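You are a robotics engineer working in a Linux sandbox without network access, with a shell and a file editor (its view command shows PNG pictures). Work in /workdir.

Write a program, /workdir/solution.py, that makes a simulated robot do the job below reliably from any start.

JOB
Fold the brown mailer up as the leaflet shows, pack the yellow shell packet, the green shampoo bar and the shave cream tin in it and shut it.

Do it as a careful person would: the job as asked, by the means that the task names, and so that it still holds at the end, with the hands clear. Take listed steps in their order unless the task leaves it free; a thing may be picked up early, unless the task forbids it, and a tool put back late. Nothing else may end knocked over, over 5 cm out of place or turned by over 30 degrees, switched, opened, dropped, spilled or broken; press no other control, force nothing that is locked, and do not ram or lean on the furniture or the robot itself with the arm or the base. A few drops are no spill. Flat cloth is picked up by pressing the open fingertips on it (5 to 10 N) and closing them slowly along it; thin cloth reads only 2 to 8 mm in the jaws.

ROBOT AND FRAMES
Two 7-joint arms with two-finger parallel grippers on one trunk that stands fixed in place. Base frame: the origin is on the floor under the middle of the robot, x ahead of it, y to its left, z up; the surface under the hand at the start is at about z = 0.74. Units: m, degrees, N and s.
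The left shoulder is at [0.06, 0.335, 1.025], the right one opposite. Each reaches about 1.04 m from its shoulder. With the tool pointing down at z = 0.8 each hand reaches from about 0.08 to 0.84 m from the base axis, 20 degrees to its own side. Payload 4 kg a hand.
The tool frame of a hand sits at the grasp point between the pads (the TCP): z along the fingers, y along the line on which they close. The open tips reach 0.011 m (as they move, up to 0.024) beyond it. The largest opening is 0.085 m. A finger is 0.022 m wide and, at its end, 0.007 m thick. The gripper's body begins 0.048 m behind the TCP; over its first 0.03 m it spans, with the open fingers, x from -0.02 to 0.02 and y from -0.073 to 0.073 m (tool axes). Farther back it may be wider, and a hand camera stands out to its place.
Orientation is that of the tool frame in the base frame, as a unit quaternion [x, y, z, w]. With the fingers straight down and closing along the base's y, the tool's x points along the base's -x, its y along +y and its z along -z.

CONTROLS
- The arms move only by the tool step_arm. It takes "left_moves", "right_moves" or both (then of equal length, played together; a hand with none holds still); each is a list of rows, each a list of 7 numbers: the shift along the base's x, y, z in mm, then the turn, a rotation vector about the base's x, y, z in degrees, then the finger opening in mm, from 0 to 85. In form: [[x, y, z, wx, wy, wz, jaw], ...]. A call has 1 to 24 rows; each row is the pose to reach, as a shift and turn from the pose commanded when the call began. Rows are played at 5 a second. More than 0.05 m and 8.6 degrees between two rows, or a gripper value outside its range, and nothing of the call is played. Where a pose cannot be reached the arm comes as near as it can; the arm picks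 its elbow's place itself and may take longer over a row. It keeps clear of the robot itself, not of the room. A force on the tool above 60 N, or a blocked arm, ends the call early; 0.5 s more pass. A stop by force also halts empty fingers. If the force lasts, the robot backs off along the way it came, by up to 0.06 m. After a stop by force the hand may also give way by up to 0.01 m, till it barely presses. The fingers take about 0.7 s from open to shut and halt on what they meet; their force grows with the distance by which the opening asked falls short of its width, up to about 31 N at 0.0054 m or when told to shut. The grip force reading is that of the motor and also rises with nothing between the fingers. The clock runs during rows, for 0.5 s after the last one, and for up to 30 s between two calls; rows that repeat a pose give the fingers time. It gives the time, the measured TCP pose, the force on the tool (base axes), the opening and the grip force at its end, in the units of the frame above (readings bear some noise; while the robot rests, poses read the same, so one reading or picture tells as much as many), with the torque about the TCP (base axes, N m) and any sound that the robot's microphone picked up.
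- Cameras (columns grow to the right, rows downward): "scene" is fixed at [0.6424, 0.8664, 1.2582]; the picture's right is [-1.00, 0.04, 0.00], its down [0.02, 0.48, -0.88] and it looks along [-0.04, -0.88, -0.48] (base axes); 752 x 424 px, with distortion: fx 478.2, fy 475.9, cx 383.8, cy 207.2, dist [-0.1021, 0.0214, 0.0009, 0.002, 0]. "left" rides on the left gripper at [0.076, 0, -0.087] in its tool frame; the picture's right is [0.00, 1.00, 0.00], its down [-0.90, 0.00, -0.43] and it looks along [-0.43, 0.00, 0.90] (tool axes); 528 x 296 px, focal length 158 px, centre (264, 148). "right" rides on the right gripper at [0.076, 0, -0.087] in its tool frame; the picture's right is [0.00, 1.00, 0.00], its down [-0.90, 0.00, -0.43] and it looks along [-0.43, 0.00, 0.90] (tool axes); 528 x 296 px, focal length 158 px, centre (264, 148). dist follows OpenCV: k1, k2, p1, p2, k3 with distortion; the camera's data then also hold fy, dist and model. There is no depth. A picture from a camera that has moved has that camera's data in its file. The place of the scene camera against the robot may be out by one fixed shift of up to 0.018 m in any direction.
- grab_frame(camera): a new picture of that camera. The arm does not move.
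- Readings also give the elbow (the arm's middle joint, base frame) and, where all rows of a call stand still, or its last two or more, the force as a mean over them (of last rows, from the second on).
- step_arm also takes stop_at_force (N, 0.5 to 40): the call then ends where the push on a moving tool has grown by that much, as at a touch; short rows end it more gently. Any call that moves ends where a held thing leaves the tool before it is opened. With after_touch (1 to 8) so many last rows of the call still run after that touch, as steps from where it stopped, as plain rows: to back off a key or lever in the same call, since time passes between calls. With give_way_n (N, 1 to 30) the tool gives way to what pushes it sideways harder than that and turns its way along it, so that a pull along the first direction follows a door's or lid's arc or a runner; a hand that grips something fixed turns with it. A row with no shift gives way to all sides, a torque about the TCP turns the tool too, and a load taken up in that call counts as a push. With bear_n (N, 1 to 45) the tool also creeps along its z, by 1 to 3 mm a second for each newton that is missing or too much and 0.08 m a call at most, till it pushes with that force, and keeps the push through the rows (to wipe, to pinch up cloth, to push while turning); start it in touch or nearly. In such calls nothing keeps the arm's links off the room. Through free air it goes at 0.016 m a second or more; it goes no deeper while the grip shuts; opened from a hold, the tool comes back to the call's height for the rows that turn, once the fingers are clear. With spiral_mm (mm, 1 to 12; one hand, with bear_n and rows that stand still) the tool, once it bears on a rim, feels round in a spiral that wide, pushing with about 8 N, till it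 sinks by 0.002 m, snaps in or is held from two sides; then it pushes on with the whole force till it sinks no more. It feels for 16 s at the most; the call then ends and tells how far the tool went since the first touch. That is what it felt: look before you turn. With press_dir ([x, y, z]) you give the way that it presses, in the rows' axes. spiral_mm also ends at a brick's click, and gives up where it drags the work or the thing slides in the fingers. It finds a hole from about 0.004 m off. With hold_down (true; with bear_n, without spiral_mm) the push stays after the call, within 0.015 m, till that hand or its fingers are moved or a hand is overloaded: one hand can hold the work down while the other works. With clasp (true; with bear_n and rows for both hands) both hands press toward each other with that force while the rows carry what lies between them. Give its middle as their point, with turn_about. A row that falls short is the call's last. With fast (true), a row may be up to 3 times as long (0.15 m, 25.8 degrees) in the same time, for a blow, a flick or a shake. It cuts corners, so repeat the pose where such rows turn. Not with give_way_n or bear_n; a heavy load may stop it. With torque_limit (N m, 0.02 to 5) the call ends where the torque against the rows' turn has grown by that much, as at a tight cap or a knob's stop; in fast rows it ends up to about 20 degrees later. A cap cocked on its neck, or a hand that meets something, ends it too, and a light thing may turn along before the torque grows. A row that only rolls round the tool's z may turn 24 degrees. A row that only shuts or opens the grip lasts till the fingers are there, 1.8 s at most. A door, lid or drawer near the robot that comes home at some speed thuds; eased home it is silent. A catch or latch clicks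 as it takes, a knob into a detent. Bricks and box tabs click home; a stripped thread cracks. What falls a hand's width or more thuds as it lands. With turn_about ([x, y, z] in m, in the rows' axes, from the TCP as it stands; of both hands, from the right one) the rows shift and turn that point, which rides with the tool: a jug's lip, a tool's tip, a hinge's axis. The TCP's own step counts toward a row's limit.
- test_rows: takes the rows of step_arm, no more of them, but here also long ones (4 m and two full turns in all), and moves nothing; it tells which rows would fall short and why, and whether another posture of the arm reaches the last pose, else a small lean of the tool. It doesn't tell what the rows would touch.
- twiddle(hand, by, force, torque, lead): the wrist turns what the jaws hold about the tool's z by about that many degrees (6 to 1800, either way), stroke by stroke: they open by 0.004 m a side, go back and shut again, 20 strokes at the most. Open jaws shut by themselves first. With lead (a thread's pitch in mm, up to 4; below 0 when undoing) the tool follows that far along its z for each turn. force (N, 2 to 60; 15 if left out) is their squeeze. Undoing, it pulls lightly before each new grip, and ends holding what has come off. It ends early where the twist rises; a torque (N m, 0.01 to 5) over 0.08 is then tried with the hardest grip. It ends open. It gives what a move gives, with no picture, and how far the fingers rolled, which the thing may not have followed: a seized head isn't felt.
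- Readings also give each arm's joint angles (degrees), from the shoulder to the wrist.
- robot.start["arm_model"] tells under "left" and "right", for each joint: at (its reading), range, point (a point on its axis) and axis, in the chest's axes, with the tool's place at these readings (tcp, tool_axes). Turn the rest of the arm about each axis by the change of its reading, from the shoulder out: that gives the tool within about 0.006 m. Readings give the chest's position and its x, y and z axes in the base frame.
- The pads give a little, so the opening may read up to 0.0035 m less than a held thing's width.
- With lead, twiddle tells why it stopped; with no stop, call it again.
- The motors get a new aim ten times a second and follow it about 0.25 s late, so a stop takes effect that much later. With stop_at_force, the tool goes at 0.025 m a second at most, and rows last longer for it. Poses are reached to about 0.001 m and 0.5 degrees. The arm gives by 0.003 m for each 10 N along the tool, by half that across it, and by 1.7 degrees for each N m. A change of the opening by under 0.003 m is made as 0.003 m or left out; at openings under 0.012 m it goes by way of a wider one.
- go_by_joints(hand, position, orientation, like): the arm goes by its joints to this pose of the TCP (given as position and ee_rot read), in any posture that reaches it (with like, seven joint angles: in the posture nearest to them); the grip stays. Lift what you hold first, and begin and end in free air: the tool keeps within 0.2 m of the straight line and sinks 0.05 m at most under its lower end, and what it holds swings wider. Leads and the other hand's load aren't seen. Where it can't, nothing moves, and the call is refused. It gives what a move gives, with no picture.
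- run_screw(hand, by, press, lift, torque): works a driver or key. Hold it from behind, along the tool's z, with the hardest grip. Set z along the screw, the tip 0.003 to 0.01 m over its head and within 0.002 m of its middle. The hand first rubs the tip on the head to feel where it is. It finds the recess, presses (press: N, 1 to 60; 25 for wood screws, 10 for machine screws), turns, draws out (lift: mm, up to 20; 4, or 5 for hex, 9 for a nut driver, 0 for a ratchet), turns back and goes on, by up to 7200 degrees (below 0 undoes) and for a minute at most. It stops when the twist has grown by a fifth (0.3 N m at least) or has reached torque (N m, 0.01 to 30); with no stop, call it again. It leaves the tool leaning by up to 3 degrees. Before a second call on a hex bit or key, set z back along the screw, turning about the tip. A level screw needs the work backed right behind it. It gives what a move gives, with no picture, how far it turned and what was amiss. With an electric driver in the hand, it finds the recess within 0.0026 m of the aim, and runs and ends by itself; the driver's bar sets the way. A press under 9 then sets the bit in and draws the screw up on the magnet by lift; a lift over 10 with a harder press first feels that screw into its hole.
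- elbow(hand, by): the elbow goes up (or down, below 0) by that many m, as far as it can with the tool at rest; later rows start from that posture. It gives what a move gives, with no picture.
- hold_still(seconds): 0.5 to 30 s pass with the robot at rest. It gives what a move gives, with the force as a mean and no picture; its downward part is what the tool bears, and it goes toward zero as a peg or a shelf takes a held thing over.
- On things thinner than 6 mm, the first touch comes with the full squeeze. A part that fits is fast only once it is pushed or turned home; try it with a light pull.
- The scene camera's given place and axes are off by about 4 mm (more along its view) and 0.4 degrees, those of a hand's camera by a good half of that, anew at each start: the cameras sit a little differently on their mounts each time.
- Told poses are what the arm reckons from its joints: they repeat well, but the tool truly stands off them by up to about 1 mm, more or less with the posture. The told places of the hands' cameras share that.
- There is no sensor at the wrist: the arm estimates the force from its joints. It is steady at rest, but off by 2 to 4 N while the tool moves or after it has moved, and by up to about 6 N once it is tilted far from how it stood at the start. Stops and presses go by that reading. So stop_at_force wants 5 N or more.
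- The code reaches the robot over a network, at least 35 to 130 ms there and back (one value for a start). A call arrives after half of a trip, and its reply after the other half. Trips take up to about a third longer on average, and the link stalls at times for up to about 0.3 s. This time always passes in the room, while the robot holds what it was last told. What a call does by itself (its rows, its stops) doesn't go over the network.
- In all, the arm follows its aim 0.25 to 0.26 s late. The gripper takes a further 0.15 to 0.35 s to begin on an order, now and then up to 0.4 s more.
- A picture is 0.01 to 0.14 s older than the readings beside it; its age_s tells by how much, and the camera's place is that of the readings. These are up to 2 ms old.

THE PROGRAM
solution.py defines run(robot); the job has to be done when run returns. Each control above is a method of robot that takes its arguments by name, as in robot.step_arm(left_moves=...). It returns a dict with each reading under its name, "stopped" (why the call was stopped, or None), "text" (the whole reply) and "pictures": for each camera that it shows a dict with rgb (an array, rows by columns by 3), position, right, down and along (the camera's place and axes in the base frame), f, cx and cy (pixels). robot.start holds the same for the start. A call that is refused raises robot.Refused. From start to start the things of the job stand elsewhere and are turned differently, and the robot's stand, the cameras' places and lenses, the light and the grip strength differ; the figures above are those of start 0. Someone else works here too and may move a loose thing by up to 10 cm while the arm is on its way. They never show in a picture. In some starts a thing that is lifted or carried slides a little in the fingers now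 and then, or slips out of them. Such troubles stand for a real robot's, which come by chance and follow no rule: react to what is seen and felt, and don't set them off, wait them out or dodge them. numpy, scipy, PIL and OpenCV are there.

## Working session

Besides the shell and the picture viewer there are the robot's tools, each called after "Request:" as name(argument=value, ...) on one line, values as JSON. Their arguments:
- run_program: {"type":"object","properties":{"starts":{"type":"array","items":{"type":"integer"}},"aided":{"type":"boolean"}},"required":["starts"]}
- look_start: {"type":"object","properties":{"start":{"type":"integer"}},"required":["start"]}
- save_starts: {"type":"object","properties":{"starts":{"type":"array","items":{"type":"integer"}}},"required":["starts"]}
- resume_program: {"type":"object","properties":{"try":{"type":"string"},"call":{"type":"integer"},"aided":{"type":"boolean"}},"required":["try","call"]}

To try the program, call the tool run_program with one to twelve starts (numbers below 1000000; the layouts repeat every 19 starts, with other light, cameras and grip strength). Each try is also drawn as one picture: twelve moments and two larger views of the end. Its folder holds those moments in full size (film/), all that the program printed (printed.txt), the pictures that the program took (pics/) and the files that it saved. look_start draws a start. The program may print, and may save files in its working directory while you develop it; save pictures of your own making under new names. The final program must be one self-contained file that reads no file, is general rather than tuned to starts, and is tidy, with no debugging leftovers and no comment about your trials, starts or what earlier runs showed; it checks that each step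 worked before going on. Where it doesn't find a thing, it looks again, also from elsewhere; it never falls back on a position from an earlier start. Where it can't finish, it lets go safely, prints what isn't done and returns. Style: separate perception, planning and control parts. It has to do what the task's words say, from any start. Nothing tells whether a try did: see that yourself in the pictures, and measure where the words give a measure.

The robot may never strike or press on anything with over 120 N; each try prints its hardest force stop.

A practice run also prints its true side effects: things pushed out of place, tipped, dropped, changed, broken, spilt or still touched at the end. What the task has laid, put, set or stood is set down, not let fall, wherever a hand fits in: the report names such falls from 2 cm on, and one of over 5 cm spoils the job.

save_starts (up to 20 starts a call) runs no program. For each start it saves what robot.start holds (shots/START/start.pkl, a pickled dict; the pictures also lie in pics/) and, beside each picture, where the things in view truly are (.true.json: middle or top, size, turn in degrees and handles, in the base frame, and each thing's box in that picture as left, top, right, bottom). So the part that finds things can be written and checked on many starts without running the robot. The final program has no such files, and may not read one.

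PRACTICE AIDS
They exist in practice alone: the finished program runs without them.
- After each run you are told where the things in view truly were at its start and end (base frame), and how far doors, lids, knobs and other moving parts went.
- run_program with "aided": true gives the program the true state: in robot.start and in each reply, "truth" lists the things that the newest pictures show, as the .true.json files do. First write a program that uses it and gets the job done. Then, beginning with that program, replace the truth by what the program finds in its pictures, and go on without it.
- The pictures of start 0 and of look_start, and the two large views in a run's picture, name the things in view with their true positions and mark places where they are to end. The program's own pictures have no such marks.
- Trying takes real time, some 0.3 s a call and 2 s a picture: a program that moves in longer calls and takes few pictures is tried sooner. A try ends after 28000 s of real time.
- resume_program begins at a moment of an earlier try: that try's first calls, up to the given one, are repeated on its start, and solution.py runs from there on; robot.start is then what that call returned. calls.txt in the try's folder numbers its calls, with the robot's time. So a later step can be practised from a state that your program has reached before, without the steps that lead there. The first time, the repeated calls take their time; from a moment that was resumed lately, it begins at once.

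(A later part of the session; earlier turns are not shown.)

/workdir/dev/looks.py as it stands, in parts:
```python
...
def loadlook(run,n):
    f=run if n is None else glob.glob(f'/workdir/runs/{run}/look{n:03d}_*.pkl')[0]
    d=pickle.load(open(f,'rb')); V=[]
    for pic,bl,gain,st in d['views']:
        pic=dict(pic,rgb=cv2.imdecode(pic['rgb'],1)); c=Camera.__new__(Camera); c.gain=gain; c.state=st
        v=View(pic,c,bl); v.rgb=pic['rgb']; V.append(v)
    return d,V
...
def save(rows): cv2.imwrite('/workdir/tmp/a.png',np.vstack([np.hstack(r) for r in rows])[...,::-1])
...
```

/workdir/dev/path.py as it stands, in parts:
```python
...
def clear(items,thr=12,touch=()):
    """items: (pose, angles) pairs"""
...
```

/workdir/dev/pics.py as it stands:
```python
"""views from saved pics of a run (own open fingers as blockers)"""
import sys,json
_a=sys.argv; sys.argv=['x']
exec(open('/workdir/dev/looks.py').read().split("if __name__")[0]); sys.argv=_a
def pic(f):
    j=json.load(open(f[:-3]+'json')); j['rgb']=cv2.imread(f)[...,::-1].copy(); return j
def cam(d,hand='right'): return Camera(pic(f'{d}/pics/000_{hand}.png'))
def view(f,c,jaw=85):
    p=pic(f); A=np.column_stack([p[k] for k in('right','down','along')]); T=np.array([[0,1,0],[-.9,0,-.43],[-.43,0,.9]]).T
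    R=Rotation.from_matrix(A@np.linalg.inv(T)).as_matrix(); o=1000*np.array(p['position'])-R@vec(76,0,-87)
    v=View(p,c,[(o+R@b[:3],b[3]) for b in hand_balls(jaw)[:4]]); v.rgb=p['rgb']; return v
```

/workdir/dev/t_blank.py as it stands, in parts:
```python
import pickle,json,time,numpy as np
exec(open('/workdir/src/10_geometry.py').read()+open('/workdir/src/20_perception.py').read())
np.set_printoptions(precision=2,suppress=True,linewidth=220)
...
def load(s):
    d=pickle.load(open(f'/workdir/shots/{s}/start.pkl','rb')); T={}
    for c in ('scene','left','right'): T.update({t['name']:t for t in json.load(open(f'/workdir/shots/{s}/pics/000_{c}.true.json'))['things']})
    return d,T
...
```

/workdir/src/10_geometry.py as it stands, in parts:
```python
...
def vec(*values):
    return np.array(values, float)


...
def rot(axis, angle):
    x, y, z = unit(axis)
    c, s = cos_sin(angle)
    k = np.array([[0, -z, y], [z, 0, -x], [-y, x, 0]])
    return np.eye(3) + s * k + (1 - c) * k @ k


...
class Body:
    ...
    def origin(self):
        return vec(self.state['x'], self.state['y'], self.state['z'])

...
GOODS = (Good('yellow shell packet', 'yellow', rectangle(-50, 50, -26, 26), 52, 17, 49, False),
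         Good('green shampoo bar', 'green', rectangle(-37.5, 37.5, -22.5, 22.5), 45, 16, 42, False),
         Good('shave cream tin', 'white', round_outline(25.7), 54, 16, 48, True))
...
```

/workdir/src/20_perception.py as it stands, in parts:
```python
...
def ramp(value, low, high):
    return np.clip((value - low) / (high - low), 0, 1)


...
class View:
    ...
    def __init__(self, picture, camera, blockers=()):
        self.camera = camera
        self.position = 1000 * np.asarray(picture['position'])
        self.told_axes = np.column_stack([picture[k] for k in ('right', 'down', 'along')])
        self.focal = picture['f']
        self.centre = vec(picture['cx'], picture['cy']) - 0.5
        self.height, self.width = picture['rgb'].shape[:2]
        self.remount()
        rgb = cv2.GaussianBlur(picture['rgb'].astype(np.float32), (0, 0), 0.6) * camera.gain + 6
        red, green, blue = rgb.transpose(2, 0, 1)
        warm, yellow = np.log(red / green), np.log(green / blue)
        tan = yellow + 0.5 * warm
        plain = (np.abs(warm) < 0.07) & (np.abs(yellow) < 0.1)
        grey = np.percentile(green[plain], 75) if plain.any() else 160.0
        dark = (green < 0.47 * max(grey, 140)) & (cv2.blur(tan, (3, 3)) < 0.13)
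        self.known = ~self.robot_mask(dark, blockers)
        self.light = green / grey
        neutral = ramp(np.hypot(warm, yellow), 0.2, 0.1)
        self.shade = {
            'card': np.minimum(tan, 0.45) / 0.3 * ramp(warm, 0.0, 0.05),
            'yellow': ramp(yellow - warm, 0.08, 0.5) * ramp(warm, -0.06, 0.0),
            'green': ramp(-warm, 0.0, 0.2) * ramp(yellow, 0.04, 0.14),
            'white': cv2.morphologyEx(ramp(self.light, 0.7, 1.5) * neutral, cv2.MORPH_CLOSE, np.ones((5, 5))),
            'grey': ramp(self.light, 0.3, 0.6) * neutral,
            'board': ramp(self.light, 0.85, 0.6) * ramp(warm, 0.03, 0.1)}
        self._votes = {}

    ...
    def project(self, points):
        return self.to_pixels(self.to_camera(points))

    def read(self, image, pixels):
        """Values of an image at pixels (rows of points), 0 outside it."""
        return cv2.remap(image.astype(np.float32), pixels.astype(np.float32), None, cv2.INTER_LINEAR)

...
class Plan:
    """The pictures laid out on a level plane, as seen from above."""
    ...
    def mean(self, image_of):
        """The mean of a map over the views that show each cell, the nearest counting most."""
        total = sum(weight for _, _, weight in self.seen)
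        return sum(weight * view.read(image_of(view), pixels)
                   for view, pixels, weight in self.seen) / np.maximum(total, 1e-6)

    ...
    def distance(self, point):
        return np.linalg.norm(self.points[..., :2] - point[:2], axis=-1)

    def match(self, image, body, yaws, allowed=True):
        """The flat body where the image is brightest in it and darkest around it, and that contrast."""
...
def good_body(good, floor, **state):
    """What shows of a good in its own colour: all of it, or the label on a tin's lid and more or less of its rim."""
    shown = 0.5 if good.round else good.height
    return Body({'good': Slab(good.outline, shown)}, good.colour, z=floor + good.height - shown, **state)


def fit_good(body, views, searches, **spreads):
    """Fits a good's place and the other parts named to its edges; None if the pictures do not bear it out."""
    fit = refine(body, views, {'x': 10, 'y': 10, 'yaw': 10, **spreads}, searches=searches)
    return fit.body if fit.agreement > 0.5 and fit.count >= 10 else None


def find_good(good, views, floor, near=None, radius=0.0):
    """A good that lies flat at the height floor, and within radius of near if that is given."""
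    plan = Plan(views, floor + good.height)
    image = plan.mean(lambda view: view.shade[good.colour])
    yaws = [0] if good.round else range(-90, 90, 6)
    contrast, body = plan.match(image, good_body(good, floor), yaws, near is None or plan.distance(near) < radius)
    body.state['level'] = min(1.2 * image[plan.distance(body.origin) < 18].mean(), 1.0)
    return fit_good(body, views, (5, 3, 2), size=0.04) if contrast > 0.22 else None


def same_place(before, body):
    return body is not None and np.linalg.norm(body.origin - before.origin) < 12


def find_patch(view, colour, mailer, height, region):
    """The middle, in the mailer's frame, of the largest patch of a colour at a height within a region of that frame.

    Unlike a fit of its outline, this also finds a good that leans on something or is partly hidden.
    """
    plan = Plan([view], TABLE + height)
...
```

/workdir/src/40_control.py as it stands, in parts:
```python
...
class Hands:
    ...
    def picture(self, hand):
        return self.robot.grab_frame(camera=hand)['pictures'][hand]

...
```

View /workdir/tmp/a.png

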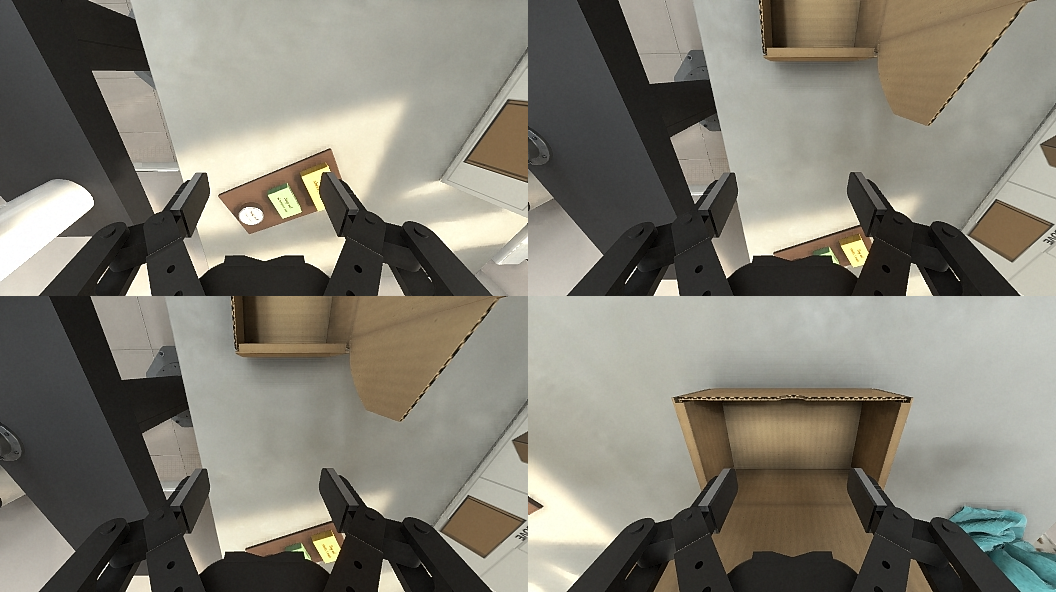

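```bash
cd /workdir; cat src/50_job.py
```

```text
# ======================================================================================
# The job
# ======================================================================================

BASE = Body({}, None)


def ear(sx, sy):
    return f'{SIDE[sx]} {END[sy]} ear'


class Job:
    """The leaflet's steps. One hand holds the mailer down while the other folds.

    Each step does what is left of it, so that it can be begun anew after a mishap.
    """

    def __init__(self, robot):
        self.hands = Hands(robot)
        self.cameras = {hand: Camera(robot.start['pictures'][hand]) for hand in self.hands.arms}
        self.first_views = [self.view(hand, robot.start['pictures'][hand]) for hand in self.cameras]
        self.mailer = self.board = self.table_edge = None
        self.holds = {}
        self.unsure = set()
        self.packed = []

    def steps(self):
        return [('find the mailer and the goods', self.survey),
                ('slide the mailer to where both hands reach it', self.square_up),
                ('fold the front wall up', self.fold_front),
                ('fold the back wall up', self.fold_back),
                ('crease both walls', self.crease_walls),
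                *((f'fold the {SIDE[sx]} ears in', partial(self.fold_ears, sx)) for sx in (1, -1)),
                ('set the front and back wall upright', self.square_walls),
                *((f'roll the {SIDE[sx]} wall over', partial(self.close_side, sx)) for sx in (1, -1)),
                *((f'pack the {good.name}', partial(self.pack, good)) for good in GOODS),
                ('fold the tuck flap in', self.fold_tuck),
                *((f'fold the {SIDE[sx]} wing in', partial(self.fold_wing, sx)) for sx in (-1, 1)),
                ('shut the lid', self.shut)]

    # ---- Shared moves and looks ----

    def move(self, speed=40, turn=8, **paths):
        self.hands.move(self.mailer, paths, speed, turn)

    def travel(self, **paths):
        self.hands.travel(self.mailer, paths)

    def play(self, hand, strokes):
        for poses, speed, turn in strokes:
            self.hands.move(self.mailer, {hand: poses}, speed, turn)

    def view(self, hand, picture=None):
        return View(picture or self.hands.picture(hand), self.cameras[hand], self.hands.blockers(hand))

    def views(self):
        return [self.view(hand) for hand in self.cameras]

    def angle(self, hinge):
        return self.mailer.state[hinge]

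    def expect(self, angles):
        self.mailer = self.mailer.copy(angles)

    def look(self, *doubtful, leeway=20):
        """Finds the mailer again, and the angles of the hinges in doubt wherever they stand."""
        before, fit = self.mailer, track_mailer(self.mailer, self.views(), doubtful)
        if fit.agreement < 0.35 or fit.count < 15:
            raise Failure('the mailer cannot be made out')
        self.mailer = fit.body
        ends = (-FLOOR_X * X, FLOOR_X * X)
        if np.linalg.norm(self.mailer.to_base(ends) - before.to_base(ends), axis=1).max() > leeway:
            raise Failure('the mailer has moved')

    def check(self, hinge, least):
        self.look(hinge)
        if self.angle(hinge) < least:
            raise Failure(f'the {hinge} panel springs back too far')

    def stand_by(self, sx, azimuth=90, jaw=14, distance=240):
        """Brings a hand upright beside the mailer, turning it the way round that its wrist allows."""
        hand = SIDE[sx]
        self.release(hand)
        middle = 90 + 30 * sx
        start = middle + wrap(azimuth_of(self.hands.pose(self.mailer, hand).axes[:, 0]) - middle)
        self.travel(**{hand: [beside(sx, start, jaw, distance)]})
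        if self.hands.wrist_flipped(hand):
            start = 90
            self.travel(**{hand: [shifted(self.hands.pose(self.mailer, hand), 40 * sx, -10, 130)]})
            self.hands.take_posture(self.mailer, hand, shifted(beside(sx, start, jaw, distance), 40 * sx, -10, 130))
        self.travel(**{hand: [beside(sx, angle, jaw, distance) for angle in ((start + azimuth) / 2, azimuth)]})

    def hold(self, hand, route, force=30):
        """Presses the mailer to the table under the end of a route, whose second pose is still above it."""
        self.travel(**{hand: route[:2]})
        self.look()
        self.holds[hand] = route
        if self.hands.move(self.mailer, {hand: route[1:]}, stop_at_force=15):
            raise Failure('something is in the way of the holding hand')
        self.hands.hold_down(self.mailer, hand, force)

    def release(self, hand):
        if hand in self.holds:
            self.travel(**{hand: self.holds.pop(hand)[::-1]})

    def hold_box(self, sx, route, force=30):
        """The hand of one side holds the box at the work place, and the other stands by."""
        self.centre(sx)
        if SIDE[sx] not in self.holds:
            self.stand_by(-sx)
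            self.stand_by(sx, outward(sx))
            self.hold(SIDE[sx], route, force)

    def raise_flap(self, hand, hinge, angle, plan, overlaps):
        """Pries a flat flap up, with another overlap each time it slips off."""
        self.unsure = {hinge}
        for overlap in overlaps:
            ready, strokes = plan(overlap)
            self.travel(**{hand: [shifted(ready, 0, 0, 50)]})
            self.look()
            self.travel(**{hand: [shifted(ready, 0, 0, 20), ready]})
            self.play(hand, strokes)
            self.expect({hinge: angle - 6})
            self.look(hinge)
            if self.angle(hinge) > angle - 20:
                return
            self.move(**{hand: [shifted(self.hands.pose(self.mailer, hand), 0, 0, 30)]})
        raise Failure(f'the {hinge} panel does not lift')

    def let_go(self):
        """Sets down what is carried, and draws both hands back and up."""
        carrying, self.hands.carrying = self.hands.carrying, False
        if carrying and self.hands.holds_something('right'):
            self.hands.touch_down(BASE, 'right', 150)
        self.holds = {}
        for hand in SIDE.values():
            here = self.hands.pose(BASE, hand)
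            loose = here._replace(jaw=min(self.hands.width(hand) + 10, 85))
            with suppress(OutOfReach):
                self.hands.move(BASE, {hand: [loose] * 3})
            if here.point[2] < 260:
                with suppress(OutOfReach):
                    self.hands.move(BASE, {hand: [shifted(loose, *(-70 * here.axes[:, 2]))]}, 20)
                here = self.hands.pose(BASE, hand)
                clear = shifted(here, np.clip(480 - here.point[0], -40, 40), 0, max(130 - here.point[2], 30))
                with suppress(OutOfReach):
                    self.hands.move(BASE, {hand: [clear]}, 20)

    def regroup(self):
        """After a mishap: clears the hands and takes a fresh look at the mailer."""
        self.let_go()
        if self.mailer:
            for sx, hand in SIDE.items():
                try:
                    self.stand_by(sx, jaw=85)
                except OutOfReach:
                    self.hands.take_posture(self.mailer, hand, at(240 * sx, -30, 260, down(90)))
            self.travel(**{hand: [overview(sx, self.mailer)] for sx, hand in SIDE.items()})
            self.look(*self.unsure, leeway=np.inf)

    # ---- Getting ready ----

    def survey(self):
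        for hand, pose in lookout(0).items():
            self.hands.take_posture(BASE, hand, pose)
        for attempt in range(3):
            self.hands.travel(BASE, {hand: [pose] for hand, pose in lookout(attempt).items()})
            views = self.views()
            blank = find_blank(views)
            views += self.first_views
            if blank:
                blank = refine(blank, views, PLACE, self.cameras.values()).body
                self.board, self.table_edge = find_board(views), find_table_edge(views)
                if self.board:
                    self.mailer = blank
                    return
        raise Failure('the mailer or the goods are not in sight')

    def off_place(self):
        """The work place, if the mailer is too far from it."""
        goal = work_place(self.mailer, self.board, self.table_edge)
        x, y, yaw = vec(*(self.angle(name) for name in PLACE)) - goal
        return goal if abs(x) > 13 or not -9 < y < 16 or abs(wrap(yaw)) > 4 else None

    def square_up(self):
        """Slides the blank into place; views of it from all round show how each camera sits on its hand."""
        self.slide_blank()
        views = []
        for azimuth, x in ((180, 150), (0, 240)):
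            self.travel(left=[at(-190, 20, 130, down(90), 85), at(-x, 20, 110, down(azimuth), 85)],
                        right=[at(190, 0, 130, down(90), 85), at(x, 0, 110, down(180 - azimuth), 85)])
            self.look()
            views += self.views()
        self.mailer = refine(self.mailer, views, PLACE, self.cameras.values()).body

    def slide_blank(self):
        """Drags the blank to the work place under the fingertips of both hands."""
        def over(z):
            return {hand: [Pose(BASE.to_own(self.mailer.to_base(spot + Z * z)), down(0), 0)]
                    for hand, spot in grips.items()}
        for _ in range(7):
            goal = self.off_place()
            if goal is None:
                return
            places, grips = slide_stretch(self.mailer, goal, self.board, self.table_edge)
            if not grips:
                break
            for hand in grips:
                self.release(hand)
            self.hands.travel(BASE, over(120))
            self.look()
            self.hands.travel(BASE, over(8))
            self.drag(grips, places)
            self.hands.travel(BASE, over(140))
            self.look(leeway=np.inf)
        raise Failure('the mailer does not slide into place')

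    def centre(self, sx):
        """Drags the box to the work place by its floor, if need be. With goods in it, it is pushed by its rim."""
        for _ in range(3):
            goal = self.off_place()
            if goal is None:
                return
            place = self.mailer.copy(zip(PLACE, goal))
            aside = self.mailer.to_own(place.origin)[0]
            if self.packed:
                sx = -1 if aside > 0 else 1
            hand = SIDE[sx]
            self.stand_by(-sx, distance=240 + max(0, -sx * aside))
            if hand not in self.holds:
                self.stand_by(sx, outward(sx))
                self.hold(hand, (rim_hold if self.packed else floor_hold)(sx), 10)
            self.drag([hand], [place])
            self.release(hand)
            self.look(leeway=np.inf)

    def drag(self, hands, places):
        """The fingertips press lightly on the mailer and take it along, a little farther for the arms' give."""
        self.hands.move(BASE, {hand: [self.hands.pose(BASE, hand)] * 5 for hand in hands}, bear_n=10)
        paths = {}
        for hand in hands:
            spot, here = self.hands.pose(self.mailer, hand).point, self.hands.pose(BASE, hand)
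            points = [BASE.to_own(place.to_base(spot)) for place in places]
            points += [points[-1] + 5 * unit(points[-1] - here.point)] * 2
            paths[hand] = [here._replace(point=point) for point in points]
        self.hands.move(BASE, paths, 10, bear_n=10, press_dir=[0, 0, -1])
        self.mailer = places[-1]

    # ---- Front and back wall ----

    def fold_front(self):
        self.slide_blank()
        holder = at(5, 25, 12, down(90, 20, 90), 85)
        self.travel(left=[shifted(holder, -60, 20, 110)], right=[at(170, -130, 110, down(90), 30)])
        self.hold('left', [shifted(holder, 0, 20, 100), shifted(holder, 0, 10, 40), holder])
        if self.angle('front') < 30:
            self.raise_flap('right', 'front', 65, raise_front, (7, 9, 5.5, 8))
        else:
            ready = push_front(self.angle('front') - 12)
            self.travel(right=[shifted(ready, 0, -25, 60), shifted(ready, 0, -25, 0)])
        self.move(right=[push_front(angle) for angle in (75, 90, 105, 120, 135)])
        self.move(right=[push_front(angle) for angle in (140, 145, 150, 154, 158)])
        self.hands.wait(4)
        self.travel(right=[push_front(angle) for angle in (140, 120, 100, 75)] + [at(60, -110, 100, before_front(0))])
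        self.expect({'front': 86, ear(-1, -1): -20, ear(1, -1): -20})
        self.check('front', 60)

    def fold_back(self):
        """Lifts the back wall by the tuck flap's edge, which leaves the lid's own creases unbent."""
        self.release('left')
        self.slide_blank()
        if self.angle('back') > 30:
            return
        on_floor = at(0, 0, 12, down(90, 20, 270), 85)
        self.travel(left=[at(-110, 230, 90, down(0), 16)], right=[at(60, -110, 110, on_floor.axes, 85)])
        self.hold('right', [shifted(on_floor, 20, -40, 98), shifted(on_floor, 0, -32, 78), on_floor], 35)
        self.raise_flap('left', 'back', 50, raise_back, (4.5, 6, 3.5, 7))
        self.move(turn=5, left=[carry_back(angle) for angle in (65, 80, 88)])
        self.travel(left=[carry_back(angle) for angle in (75, 60, 42)])
        self.expect({'back': 40, 'lid': 2})
        self.check('back', 30)

    def crease_walls(self):
        self.release('right')
        self.unsure = {'back', 'front'}
        on_flap = at(200, 0, 12, down(0, 20, 0), 85)
        self.hold('right', [shifted(on_flap, 20, -30, 110), shifted(on_flap, 0, -15, 60), on_flap])
        start = self.angle('back')
        if np.linalg.norm(self.hands.tip(self.mailer, 'left') - carry_back(start).point) > 50:
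            self.travel(left=[shifted(carry_back(start), -30, 0, 0), shifted(carry_back(start - 6), -30, 0, 0),
                              carry_back(start - 6)])
        self.move(left=[carry_back(angle) for angle in (55, 70, 85, 100, 118) if angle > start]
                  + [push_end(1, 120, -55, 200), push_end(1, 120)])
        self.crease(1)
        behind, before = push_end(1, 0).axes, push_end(-1, 0).axes
        self.move(left=[push_end(1, 60, -30), at(-30, 120, 55, behind), at(-200, 120, 60, behind),
                        at(-205, 0, 90, before), at(-60, -95, 95, before)]
                  + [push_end(-1, angle, radius=62) for angle in (66, 85, 100, 112)])
        self.crease(-1)
        self.travel(left=[at(-30, -85, 100, before), at(-190, -60, 100, before)])
        self.expect({'front': 98, 'back': 98, 'lid': -6, **{ear(sx, sy): -44 for sx in SIDE for sy in END}})
        self.stand_by(-1)
        self.look('front', 'back')
        if min(self.angle('front'), self.angle('back')) < 75:
            raise Failure('the front or back wall does not stay up')
        self.stand_by(-1, 180)
        self.hold('left', floor_hold(-1))
        self.expect({wall: min(self.angle(wall), 90) for wall in END.values()})
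        self.stand_by(1)

    def crease(self, sy):
        """Presses a wall far over, so that it springs back no farther than upright."""
        self.move(left=[push_end(sy, angle) for angle in (120, 128, 135, 140, 146)])
        for _ in range(3):
            self.hands.bear(self.mailer, 'left', 28, 18, (0, -0.36 * sy, -0.93))
        self.move(left=[push_end(sy, angle) for angle in (150, 135, 120, 100, 80)])

    # ---- Ears and side walls ----

    def fold_ears(self, sx):
        """The holding hand also keeps the walls from leaning in, where the ears would dig into the card."""
        hand, ears = SIDE[sx], {ear(sx, sy): sy for sy in (1, -1)}
        self.hold_box(-sx, floor_hold(-sx))
        self.unsure = set(ears)
        self.travel(**{hand: ear_lookout(sx)})
        self.look(*ears)
        for _ in range(3):
            for name, sy in ears.items():
                if self.angle(name) < 60:
                    way_in, stroke, way_out = fold_ear(sx, sy, self.angle(name))
                    self.travel(**{hand: way_in})
                    self.move(**{hand: stroke})
                    self.hands.wait(3)
                    self.move(**{hand: way_out})
                    self.expect({name: 86, END[sy]: 86})
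            self.travel(**{hand: ear_lookout(sx)[-1:]})
            self.look(*ears)
            if min(map(self.angle, ears)) >= 60:
                return
        raise Failure(f'the {hand} ears do not stay in')

    def square_walls(self):
        """Walls that lean out would hold their ears too high for the side walls to roll over them."""
        self.hold_box(1, floor_hold(1))
        self.unsure = set()
        approach = ear_lookout(-1)
        near = np.linalg.norm(self.hands.tip(self.mailer, 'left') - approach[-1].point) < 30
        self.travel(left=approach[2 * near:] + nudge_end(1) + nudge_end(-1) + approach[-1:])
        self.expect(dict.fromkeys(END.values(), 89))
        self.look(*END.values())
        self.travel(left=approach[::-1])
        if min(map(self.angle, END.values())) < 82:
            raise Failure('the front or back wall still leans out')

    def close_side(self, sx):
        hand = SIDE[sx]
        wall, strip, inner = (f'{hand} {name}' for name in ('wall', 'strip', 'inner wall'))
        self.hold_box(-sx, floor_hold(-sx))
        self.unsure = {wall}
        clicks = self.hands.clicks
        if self.angle(inner) < 30:
            self.raise_side(sx)
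            self.play(hand, roll_over(sx))
        else:
            way_in, stroke = retake_roll(sx, self.angle(wall))
            self.travel(**{hand: way_in})
            self.play(hand, [stroke])
        self.expect({wall: 48, strip: 43, inner: 62})
        self.play(hand, [roll_down(sx)] + lock_tabs(sx))
        self.travel(**{hand: over_strip(sx)})
        for force in (22, 32):
            self.hands.bear(self.mailer, hand, force, 14)
            if self.hands.clicks > clicks:
                self.expect({wall: 90, strip: 92, inner: 87, ear(sx, -1): 90, ear(sx, 1): 90, 'front': 88, 'back': 88})
                break
        self.travel(**{hand: [at(93 * sx, -10, 90, astride(sx)), at(115 * sx, -25, 100, astride(sx, 15))]})
        self.stand_by(sx)
        self.look(wall)
        if self.angle(wall) < 85 or self.angle(strip) < 70:
            raise Failure(f'the tabs of the {hand} wall do not click in')

    def raise_side(self, sx):
        hand, wall = SIDE[sx], f'{SIDE[sx]} wall'
        if self.angle(wall) < 15:
            self.raise_flap(hand, wall, 55, partial(raise_side, sx), (6, 8, 4.5, 7))
        else:
            ready = push_side(sx, self.angle(wall) - 5, 130)
            self.travel(**{hand: [shifted(ready, 45 * sx, 0, 30), shifted(ready, 45 * sx, 0, 0), ready]})
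        steps = ((55, 120), (65, 100), (75, 70), (85, 60), (92, 60))
        self.move(**{hand: [push_side(sx, *step) for step in steps]})
        self.hands.wait(2)

    # ---- Packing ----

    def pile(self):
        return CARD + sum(good.height for good in self.packed)

    def ready_to_pack(self):
        self.stand_by(-1, jaw=85)
        self.stand_by(1, 180, 85)

    def pack(self, good):
        self.unsure = set()
        self.centre(1)
        body = self.locate(good)
        if body:
            self.stow(good, self.pick(good, body))
        else:
            self.travel(right=over_box(85))
        self.settle(good)
        self.packed.append(good)

    def find_lying(self, good, near, radius):
        """A good outside the mailer, on the board or on the table."""
        views = [self.view('right')]
        body = find_good(good, views, TABLE + BOARD.thickness, near, radius)
        if body and (np.abs(self.board.to_own(body.origin)[:2]) > BOARD.outline.max(0)).any():
            body = find_good(good, views, TABLE, body.origin, 25)
        return body if body and self.mailer.to_own(body.origin)[0] > 125 else None

    def locate(self, good):
        """Looks for a good round the board, from two sides, then on the way to the mailer and beside it.

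        One that is too near the mailer to be gripped is drawn away from it.
        """
        self.ready_to_pack()
        board, near = self.mailer.to_own(self.board.origin) * (1, 1, 0), vec(160, -30, 0)
        for spot, azimuth in [(board, 180), (board, 110), ((board + near) / 2, 180)] + [(near, 180)] * 3:
            self.travel(right=[Pose(spot + (30, 0, 170), down(azimuth), 85)])
            body = self.find_lying(good, self.mailer.to_base(spot), 230)
            if body and self.mailer.to_own(body.origin)[0] > 170:
                return body
            if spot is near:
                top = find_beside(good, self.view('right'), self.mailer)
                if top is None:
                    break
                self.shove('right', reach_beside(top), (205 - top[0], -30 - top[1], 0))
        return None

    def shove(self, hand, route, shift):
        """Presses lightly on the good under the end of a route, draws it along and goes back."""
        self.travel(**{hand: route})
        if self.hands.touch_down(self.mailer, hand, route[-1].point[2] - 8):
            self.hands.bear(self.mailer, hand, 8, 4)
            moved = shifted(self.hands.pose(self.mailer, hand), *shift)
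            self.hands.move(self.mailer, {hand: [moved] * 3}, 5, bear_n=8, press_dir=[0, 0, -1])
        above = shifted(self.hands.pose(self.mailer, hand), 0, 0, 30)
        self.travel(**{hand: [above] + route[-2::-1]})

    def hover(self, good, body):
        """Brings the open jaws over a good. Returns the camera's azimuth."""
        last = camera_azimuth(self.hands.pose(self.mailer, 'right'))
        azimuth = grasp_azimuth(good, body, self.mailer, last)
        above = grasp(good, body, self.mailer, azimuth, 100)
        self.travel(right=[above._replace(axes=down((last + azimuth) / 2)), above])
        return azimuth

    def approach(self, good, body):
        """Comes down over a good, following it if it is moved meanwhile. Returns it and the camera's azimuth.

        One that does not show from right above it is looked for again from elsewhere.
        """
        for _ in range(4):
            before, azimuth = body, self.hover(good, body)
            body = self.find_lying(good, before.origin, 130)
            if same_place(before, body):
                self.travel(right=[grasp(good, body, self.mailer, azimuth, 40)])
                body = self.find_lying(good, before.origin, 130)
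            if same_place(before, body):
                return body, azimuth
            if body is None:
                body = self.locate(good)
                if body is None:
                    raise Failure(f'the {good.name} has gone from its place')
                if same_place(before, body):
                    return body, self.hover(good, body)
        raise Failure(f'the {good.name} does not lie still')

    def pick(self, good, body):
        """Grips a good gently and lifts it."""
        def over(z, jaw):
            return grasp(good, body, self.mailer, azimuth, z, jaw)
        body, azimuth = self.approach(good, body)
        wide = good.width + 14
        self.travel(right=[over(28, wide)])
        self.hands.move(self.mailer, {'right': [over(0, wide)]}, 4, stop_at_force=8)
        height = self.hands.tip(self.mailer, 'right')[2] - over(0, wide).point[2]
        if height > 8:
            raise Failure(f'a finger has no room beside the {good.name}')
        height = height + 1 if height > 2 else 0
        self.move(right=[over(height, good.width + 6)] + [over(height, good.grip)] * 4)
        self.hands.carrying = True
        self.move(15, right=[over(35, good.grip)])
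        return body

    def slide_in_fingers(self, good, body):
        """How far the good now sits toward the camera from the middle of the pads."""
        if not self.hands.holds_something('right'):
            raise Failure(f'the {good.name} is not in the fingers')
        ahead = self.hands.aim['right'].axes[:, 0]
        x, y, z = BASE.to_base(self.hands.tip(BASE, 'right'))
        held = good_body(good, z - GRIP_HEIGHT, x=x, y=y, yaw=azimuth_of(ahead), level=body.state['level'])
        seen = fit_good(held, [self.view('right')], (12, 7, 4, 2), z=3)
        return (seen.origin - held.origin) @ ahead if seen else 0.0

    def stow(self, good, body):
        """Sets the good down in the middle of the mailer, on those that are in it."""
        tight, wide = good.grip, good.width + 10
        outside = carry_low(self.hands.pose(self.mailer, 'right'))
        self.move(30, right=outside)
        self.look()
        self.move(30, right=over_box(tight))
        for _ in range(3):
            self.look(leeway=60)
            route = lower_in(self.pile(), self.slide_in_fingers(good, body), tight)
            self.travel(right=route[:1])
            if not self.hands.move(self.mailer, {'right': route[1:-1]}, 5, stop_at_force=8):
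                self.hands.move(self.mailer, {'right': route[-1:]}, 3, stop_at_force=6)
            if self.hands.tip(self.mailer, 'right')[2] < RIM - good.height:
                break
            self.travel(right=[route[0], over_box(tight)[-1]])
        else:
            self.move(30, right=over_box(tight)[::-1] + outside[::-1])
            raise Failure(f'the {good.name} does not go into the mailer')
        self.hands.carrying = False
        here = self.hands.pose(self.mailer, 'right')
        loose = here._replace(jaw=wide)
        way_out = [here._replace(jaw=good.width + 4), loose, loose, shifted(loose, 0, -2, 20), over_box(wide)[-1]]
        self.hands.travel(self.mailer, {'right': way_out + over_box(85)[-1:] * 2}, 25)

    def settle(self, good):
        """From above the mailer, checks that a good is in it. One that has landed askew is drawn inward."""
        for tries_left in (2, 1, 0):
            top = find_inside(good, self.view('right'), self.mailer, self.pile())
            self.travel(right=over_box(85)[::-1])
            if top is None:
                raise Failure(f'the {good.name} is not to be seen in the mailer')
            shift = inward_shift(good, top, not self.packed)
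            if shift is None or not tries_left:
                return
            sx = 1 if top[0] > -10 else -1
            self.stand_by(sx, outward(sx))
            self.stand_by(-sx, outward(-sx))
            self.hold(SIDE[-sx], rim_hold(-sx), 25)
            self.shove(SIDE[sx], reach_inside(sx, top), shift)
            self.ready_to_pack()
            self.travel(right=over_box(85))

    # ---- The lid ----

    def fold_tuck(self):
        self.unsure = {'lid', 'tuck'}
        self.hold_box(1, rim_hold(1), 25)
        start = self.angle('tuck')
        self.travel(left=[at(-220, 30, 200, down(180, 50, 180), 40), grip_tuck(self.angle('lid'), start, 170, 40)])
        self.look()
        grip = partial(grip_tuck, self.angle('lid'))
        self.travel(left=[grip(start, 100, 40)])
        self.move(left=[grip(start, 56, jaw) for jaw in (40, 20, 0, 0, 0, 0)])
        self.move(turn=6, left=[grip(angle, 56, 0) for angle in np.linspace(start, 120, 9)])
        self.hands.wait(2)
        self.move(left=[grip(angle, 56, 0) for angle in (120, 103, 87, 70)]
                  + [grip(70, reach, 35) for reach in (56, 56, 56, 56, 100, 170)])
        self.expect({'tuck': 67})
        self.check('tuck', 45)

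    def fold_wing(self, sx):
        hand, wing = SIDE[sx], f'{SIDE[sx]} wing'
        self.unsure = {'lid', wing}
        self.hold_box(-sx, rim_hold(-sx), 25)
        self.travel(**{hand: [shifted(fold_wing(sx, self.angle('lid'))[0], 60 * sx, 0, 15)]})
        self.look()
        ready, strokes, way_out = fold_wing(sx, self.angle('lid'))
        self.travel(**{hand: [ready]})
        self.play(hand, strokes)
        self.hands.wait(4)
        self.play(hand, way_out)
        self.expect({wing: 98})
        self.check(wing, 80)

    def shut(self):
        self.unsure = {'lid', 'tuck'}
        if self.angle('lid') < 70:
            self.hold_box(-1, rim_hold(-1), 25)
            ready = shut_lid(self.angle('lid'), self.angle('tuck'))[0]
            self.travel(right=[at(220, 20, 200, down(150, 15, 0), 62), shifted(ready, 100, 0, 15)])
            self.look()
            ready, strokes = shut_lid(self.angle('lid'), self.angle('tuck'))
            self.travel(right=[shifted(ready, 0, 0, 15), ready])
            self.play('right', strokes)
        else:
            self.travel(right=[at(120, -45, 150, down(150), 14), at(20, -45, 110, down(150), 14)])
            self.hands.touch_down(self.mailer, 'right', 40)
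        self.hands.bear(self.mailer, 'right', 15, 12)
        self.move(8, right=[shifted(self.hands.pose(self.mailer, 'right'), 0, 0, 40)])
        self.travel(right=[at(150, -70, 150, down(150), 85)])
        self.stand_by(-1, jaw=85)
        self.expect({'lid': 90, 'tuck': 88})
        self.check('lid', 82)


def attempt(job, name, step, refusal):
    """Does a step; after a mishap, looks afresh and takes it up again. Tells whether it got done."""
    for repeat in range(4):
        try:
            if repeat:
                job.regroup()
            step()
            return True
        except (Failure, refusal) as error:
            print(f'Trying to {name}: {error}.')
    return False


def run(robot):
    job = Job(robot)
    todo = job.steps()
    while todo and attempt(job, *todo[0], robot.Refused):
        todo.pop(0)
    if not todo:
        print('The mailer is folded, packed and shut.')
        return
    print('Not done: ' + '; '.join(name for name, _ in todo) + '.')
    try:
        job.let_go()
    except (Failure, robot.Refused) as error:
        print(f'The hands could not be drawn clear: {error}.')
```

```bash
cd /workdir; cat > tmp/c5.py <<'E'
# perception regression on saved start pictures; argv: tag [exposure factor]
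import sys; tag=sys.argv[1]; K=float(sys.argv[2]) if len(sys.argv)>2 else 1
exec(open('/workdir/dev/pics.py').read())
import os,pickle
from multiprocessing import Pool
cv2.setNumThreads(1)
_p=pic
def pic(f):
    p=_p(f); p['rgb']=np.clip(p['rgb']*K,0,255).astype(np.uint8); return p
def one(s):
    d=f'/workdir/shots/{s}'; out=[]; V=[]; TT={}
    for hand in('left','right'):
        f=f'{d}/pics/000_{hand}.png'; c=cam(d,hand); v=view(f,c); V.append(v)
        T={t['name']:t for t in json.load(open(f[:-3]+'true.json'))['things']}; TT.update(T)
        if hand=='left' or 'brown goods board' not in T: continue
        near=vec(*T['brown goods board']['centre'])*1000
        for g in GOODS:
            if g.name not in T: continue
            t=T[g.name]; p=vec(*t['centre'][:2],t['foot_top_z'][1])*1000
            o=np.c_[g.outline@rot(Z,t['yaw'])[:2,:2].T*1.1,np.zeros(len(g.outline))]+p
            if v.read(v.known,v.project(o)[None]).min()<.99: continue
            b=find_good(g,[v],748,near,230)
            out.append((s,hand,g.colour,None if b is None else float(np.linalg.norm((b.origin-p)[:2]))))
    for name,fn,key in(('brown mailer',find_blank,'blank'),('brown goods board',find_board,'board')):
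        if name in TT:
            b=fn(V); out.append((s,'both',key,None if b is None else float(np.linalg.norm((b.origin-vec(*TT[name]['centre'])*1000)[:2]))))
    return out
with Pool(2) as P: R=sum(P.map(one,sorted(os.listdir('/workdir/shots'),key=int)),[])
pickle.dump(R,open(f'/workdir/tmp/c5_{tag}.pkl','wb'))
for key in('yellow','green','white','blank','board'):
    r=[x for x in R if x[2]==key]; e=[x[3] for x in r if x[3] is not None]
    print(key,len(r),'err',np.percentile(e,[50,95,100]).round(1).tolist(),'none',len(r)-len(e),[x[0] for x in r if x[3] is None][:14],'wrong',[(x[0],round(x[3])) for x in r if x[3] and x[3]>12][:10])
E
export OMP_NUM_THREADS=1; time python3 tmp/c5.py old
```

```text
yellow 150 err [2.7, 5.6, 7.9] none 1 ['1018'] wrong []
green 161 err [2.4, 5.4, 7.1] none 0 [] wrong []
white 160 err [2.4, 5.0, 7.6] none 0 [] wrong []
blank 199 err [2.3, 4.5, 6.2] none 1 ['1075'] wrong []
board 170 err [3.6, 6.4, 15.0] none 0 [] wrong [('1054', 15)]
real	1m41.667s
user	3m13.751s
sys	0m5.303s
```

```bash
cd /workdir; export OMP_NUM_THREADS=1; python3 tmp/c5.py old13 1.3; cp src/20_perception.py tmp/20_v1.py; python3 - <<'E'
p='/workdir/src/20_perception.py'; s=open(p).read()
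s=s.replace("""        warm, yellow = np.log(red / green), np.log(green / blue)
        tan = yellow + 0.5 * warm
""","""        warm, yellow = np.log(red / green), np.log(green / blue)
        glare = ramp(red / np.percentile(red, 99.8), 0.9, 0.97)  # red burns out first, and then reads too low
        tan = yellow + 0.5 * (warm + glare * np.maximum(0.6 * yellow - warm, 0))
""")
s=s.replace("""0.3 * ramp(warm, 0.0, 0.05),""","""0.3 * np.maximum(ramp(warm, 0.0, 0.05), glare),""")
s=s.replace("""0.5) * ramp(warm, -0.06, 0.0),""","""0.5) * np.maximum(ramp(warm, -0.06, 0.0), glare),""")
open(p,'w').write(s)
E
python3 tmp/c5.py new; python3 tmp/c5.py new13 1.3
```

```text
yellow 151 err [2.5, 6.2, 313.1] none 20 ['1005', '1018', '1021', '1023', '1024', '1027', '1043', '1078', '1088', '1091', '1093', '1095', '1115', '1123'] wrong [('1034', 203), ('1094', 313)]
green 162 err [2.4, 6.4, 85.8] none 5 ['1084', '1091', '1097', '1156', '77123'] wrong [('1018', 81), ('1115', 78), ('1123', 86)]
white 161 err [2.4, 5.1, 80.2] none 5 ['1018', '1078', '1095', '1102', '1115'] wrong [('1147', 80), ('1172', 77)]
blank 199 err [2.3, 4.5, 6.4] none 12 ['5', '10', '1026', '1030', '1048', '1058', '1068', '1075', '1123', '1127', '1151', '1156'] wrong []
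board 170 err [3.2, 6.4, 15.0] none 7 ['5', '1005', '1070', '1093', '1097', '1172', '77123'] wrong [('1054', 15)]
yellow 150 err [2.7, 5.6, 7.9] none 0 [] wrong []
green 161 err [2.4, 5.4, 7.1] none 0 [] wrong []
white 160 err [2.4, 5.0, 7.6] none 0 [] wrong []
blank 199 err [2.3, 4.5, 6.2] none 0 [] wrong []
board 170 err [3.4, 6.4, 15.0] none 0 [] wrong [('1054', 15)]
yellow 151 err [2.6, 6.0, 7.8] none 2 ['1123', '77123'] wrong []
green 162 err [2.4, 6.4, 85.8] none 5 ['1084', '1091', '1097', '1156', '77123'] wrong [('1018', 81), ('1115', 78), ('1123', 86)]
white 161 err [2.4, 5.1, 80.2] none 5 ['1018', '1078', '1095', '1102', '1115'] wrong [('1147', 80), ('1172', 77)]
blank 199 err [2.3, 4.5, 6.0] none 1 ['1075'] wrong []
board 170 err [3.2, 6.4, 15.0] none 2 ['1097', '77123'] wrong [('1054', 15)]
```

```bash
cd /workdir; cat > tmp/c6.py <<'E'
exec(open('/workdir/dev/pics.py').read())
import collections
rows=pickle.load(open('/workdir/tmp/c1.pkl','rb')); S={(r[0],r[2]):r[3] for r in rows if r[1]=='right'}
R=collections.defaultdict(list)
for fn in sorted(glob.glob('/workdir/runs/04[5678]_start*/look*good.pkl')):
    s=int(fn.split('start')[1].split('/')[0]); d,V=loadlook(fn,None); t=d['things'].get(d['good']); k={'y':'Y','g':'G','s':'W'}[d['good'][0]]
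    if not t or (s,k) not in S: continue
    v=V[0]; p=vec(*t['centre'][:2],t['foot_top_z'][1])*1000
    g=np.array([[x,y,0] for x in np.linspace(-15,15,9) for y in np.linspace(-15,15,9)]); px=v.project(p+g).round().astype(int)
    if px.min()<0 or px[:,0].max()>527 or px[:,1].max()>295: continue
    raw=np.median(v.rgb[px[:,1],px[:,0]],0)
    R[k,int(round((v.origin[2]-p[2])/60))].append(raw[1]/S[s,k][1])
for k in sorted(R): print(k,len(R[k]),np.percentile(R[k],[0,50,100]).round(2).tolist())
E
python3 tmp/c6.py
```

```text
('G', 2) 14 [0.73, 0.94, 1.1]
('G', 3) 19 [0.52, 1.02, 1.23]
('G', 4) 14 [0.93, 1.03, 1.18]
('G', 5) 3 [0.93, 1.09, 1.13]
('W', 2) 16 [0.82, 0.96, 1.11]
('W', 3) 34 [0.55, 0.92, 1.13]
('W', 4) 16 [0.96, 1.07, 1.25]
('Y', 2) 14 [0.77, 0.94, 1.07]
('Y', 3) 19 [0.56, 1.01, 1.14]
('Y', 4) 14 [0.97, 1.03, 1.12]
('Y', 5) 6 [0.95, 1.0, 1.29]
```

```bash
cd /workdir; cat > tmp/c7.py <<'E'
import sys; K=float(sys.argv[1]); A=sys.argv[2:]
exec(open('/workdir/dev/pics.py').read())
_p=pic
def pic(f):
    p=_p(f); p['rgb']=np.clip(p['rgb']*K,0,255).astype(np.uint8); return p
rows=[]
for a in A:
    s,hand=(a.split(':')+['right'])[:2]
    d=f'/workdir/shots/{s}'; f=f'{d}/pics/000_{hand}.png'; c=cam(d,hand); v=view(f,c)
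    T={t['name']:t for t in json.load(open(f[:-3]+'true.json'))['things']}
    u,w=v.project(vec(*T['brown goods board']['centre'])*1000).round().astype(int); u=np.clip(u,110,418); w=np.clip(w,75,221)
    cut=lambda im:im[w-75:w+75,u-110:u+110]
    rows.append([cut(v.rgb)]+[cut((np.dstack([v.shade[k].clip(0,1)]*3)*255).astype(np.uint8)) for k in('card','yellow','green','white')]); print(a,c.gain*100)
save(rows)
E
python3 tmp/c7.py 1.3 1084 1097 1156 77123 1018 1123 1102 1147
```

```text
1084 [ 97.2 100.  109.5]
1097 [ 95.9 100.  110.5]
1156 [ 99.2 100.  105. ]
77123 [100.  100.  105.6]
1018 [ 90.9 100.  113.8]
1123 [ 93.1 100.  108.9]
1102 [ 95.  100.  112.6]
1147 [ 92.4 100.  108.5]
```

View /workdir/tmp/a.png

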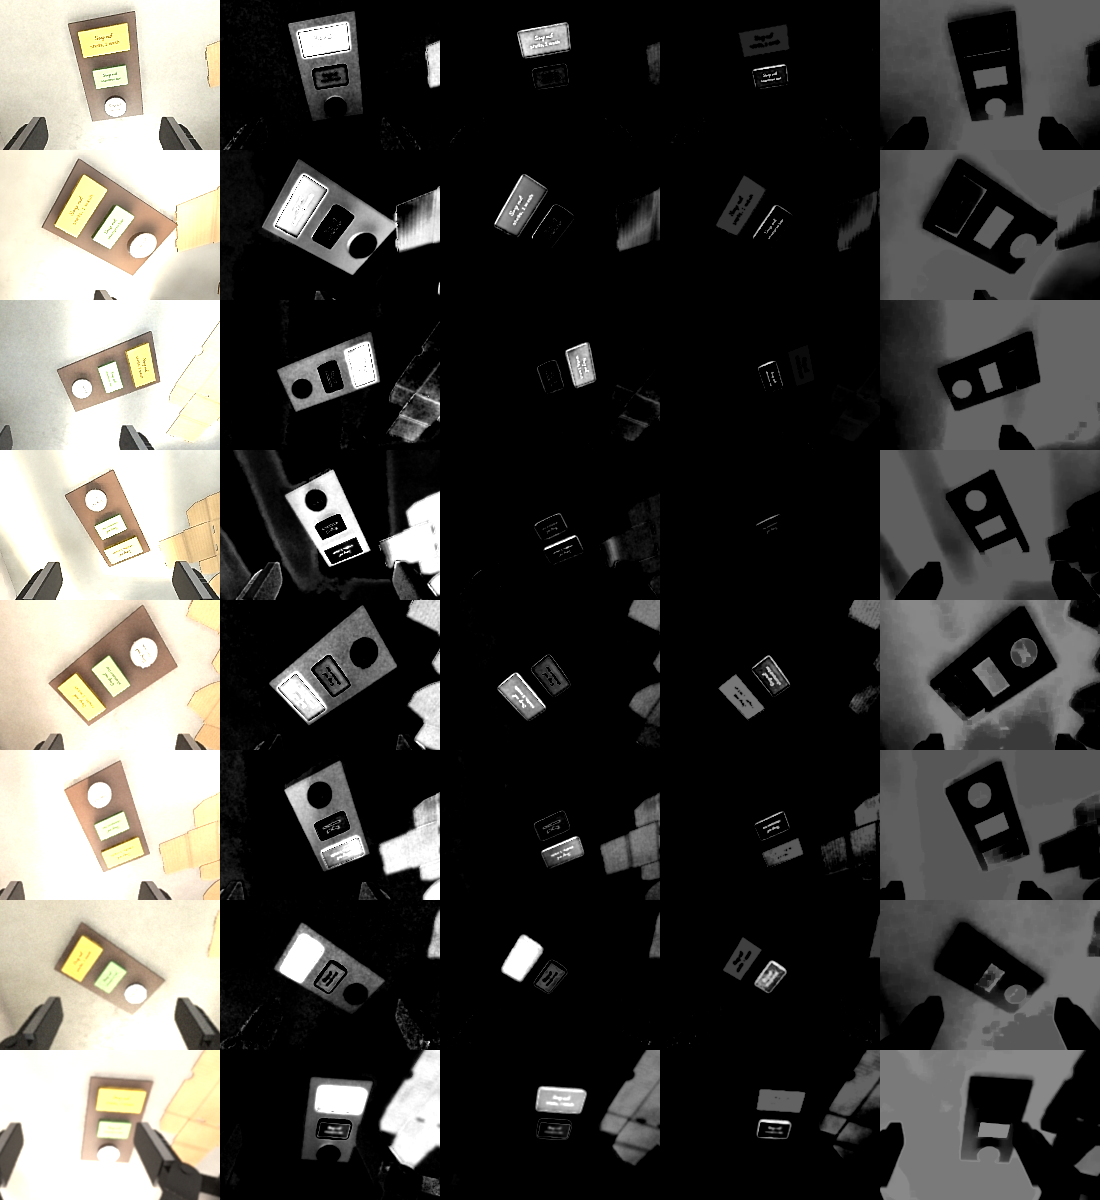

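```bash
cd /workdir; export OMP_NUM_THREADS=1; grep -n "Good\b\|GOODS =" -A3 src/10_geometry.py | head -30; python3 - <<'E'
p='/workdir/src/20_perception.py'; s=open(p).read()
old=s[s.index('def find_good('):s.index('def same_place(')]
new='''def find_good(good, views, floor, near=None, radius=0.0):
    """A good that lies flat at the height floor, and within radius of near if that is given.

    Where glare bleaches it, it is told by its outline alone.
    """
    plan = Plan(views, floor + good.height)
    allowed = near is None or plan.distance(near) < radius
    yaws = [0] if good.round else range(-90, 90, 6)
    for colour in dict.fromkeys((good.colour, 'white')):
        image = plan.mean(lambda view: view.shade[colour])
        contrast, body = plan.match(image, good_body(good._replace(colour=colour), floor), yaws, allowed)
        body.state['level'] = min(1.2 * image[plan.distance(body.origin) < 18].mean(), 1.0)
        body = fit_good(body, views, (5, 3, 2), size=0.04) if contrast > 0.22 else None
        if body:
            return body
    return None


'''
s=s.replace(old,new)
s=s.replace("""        neutral = ramp(np.hypot(warm, yellow), 0.2, 0.1)
""","""        neutral = np.maximum(ramp(np.hypot(warm, yellow), 0.2, 0.1), ramp(picture['rgb'].min(2), 225.0, 245.0))
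""")
open(p,'w').write(s)
E
cat > tmp/c8.py <<'E'
# white fallback alone on natural pictures: what does it take for the packet or bar?
exec(open('/workdir/dev/pics.py').read())
import os
from multiprocessing import Pool
cv2.setNumThreads(1)
_r=refine; last={}
def refine(*a,**k):
    f=_r(*a,**k); last['f']=f; return f
def test(tag,V,T,near,rad):
    out=[]
    for g in GOODS[:2]:
        last.clear(); b=find_good(g._replace(colour='white'),V,748,near,rad)
        if last:
            o=last['f'].body.origin; w=min(T,key=lambda n:np.linalg.norm(vec(*T[n]['centre'])[:2]*1000-o[:2]))
            out.append((tag,g.colour,w,round(np.linalg.norm(vec(*T[w]['centre'])[:2]*1000-o[:2])),round(last['f'].agreement,2),last['f'].count,b is not None))
    return out
def one(s):
    if s.endswith('pkl'):
        d,V=loadlook(s,None); T={k:t for k,t in d['things'].items() if k in[g.name for g in GOODS]}
        a=d['args'][0]
        return test(s[14:-9],V,T,a[1],230) if T and len(a)>1 else []
    d=f'/workdir/shots/{s}'; f=f'{d}/pics/000_right.png'; v=view(f,cam(d))
    T={t['name']:t for t in json.load(open(f[:-3]+'true.json'))['things']}
    if 'brown goods board' not in T: return []
    return test(s,[v],{k:t for k,t in T.items() if k in[g.name for g in GOODS]},vec(*T['brown goods board']['centre'])*1000,230)
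with Pool(2) as P: R=sum(P.map(one,sorted(os.listdir('/workdir/shots'),key=int)+sorted(glob.glob('/workdir/runs/04[5678]_start*/look*good.pkl'))),[])
print(len(R),'fitted;',sum(r[-1] for r in R),'accepted')
for r in sorted(R,key=lambda r:-r[4])[:25]: print(*r)
E
python3 tmp/c8.py;  python3 tmp/c5.py new13 1.3
```

```text
195:Good = namedtuple('Good', 'name colour outline width height grip round')
196:GOODS = (Good('yellow shell packet', 'yellow', rectangle(-50, 50, -26, 26), 52, 17, 49, False),
197:         Good('green shampoo bar', 'green', rectangle(-37.5, 37.5, -22.5, 22.5), 45, 16, 42, False),
198:         Good('shave cream tin', 'white', round_outline(25.7), 54, 16, 48, True))
199-BOARD = Slab(rectangle(-70, 70, -125, 125), 8.0)
200-
201-PAD_HALF, PAD, FINGER = 11.0, 7.0, 14.5
890 fitted; 7 accepted
6 green shave cream tin 18 0.59 19 True
1121 green shave cream tin 14 0.58 18 True
1078 green shave cream tin 17 0.57 20 True
1064 green shave cream tin 19 0.56 20 True
1093 yellow shave cream tin 159 0.56 22 True
1154 green shave cream tin 20 0.56 19 True
1023 yellow yellow shell packet 190 0.52 24 True
1013 green shave cream tin 18 0.49 21 False
1045 green shave cream tin 18 0.49 19 False
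1014 green shave cream tin 18 0.47 23 False
1039 yellow shave cream tin 152 0.47 35 False
1070 green shave cream tin 19 0.45 18 False
1108 green shave cream tin 20 0.45 18 False
1115 yellow shave cream tin 37 0.45 37 False
1156 yellow yellow shell packet 186 0.45 22 False
1165 green shave cream tin 16 0.45 17 False
1172 green shave cream tin 26 0.45 29 False
047_start23/look040 yellow green shampoo bar 101 0.45 36 False
1096 green shave cream tin 24 0.44 21 False
1097 green shave cream tin 20 0.44 21 False
1118 green shave cream tin 16 0.44 21 False
1134 green shave cream tin 21 0.44 21 False
1041 green shave cream tin 20 0.43 21 False
1057 green shave cream tin 18 0.43 21 False
1111 green shave cream tin 21 0.43 22 False
yellow 151 err [2.6, 6.0, 7.8] none 2 ['1123', '77123'] wrong []
green 162 err [2.5, 6.4, 85.8] none 0 [] wrong [('1018', 81), ('1115', 78), ('1123', 86)]
white 161 err [2.4, 5.1, 80.2] none 0 [] wrong [('1147', 80), ('1172', 77)]
blank 199 err [2.3, 4.5, 6.0] none 1 ['1075'] wrong []
board 170 err [3.2, 6.4, 15.0] none 1 ['1097'] wrong [('1054', 15)]
```

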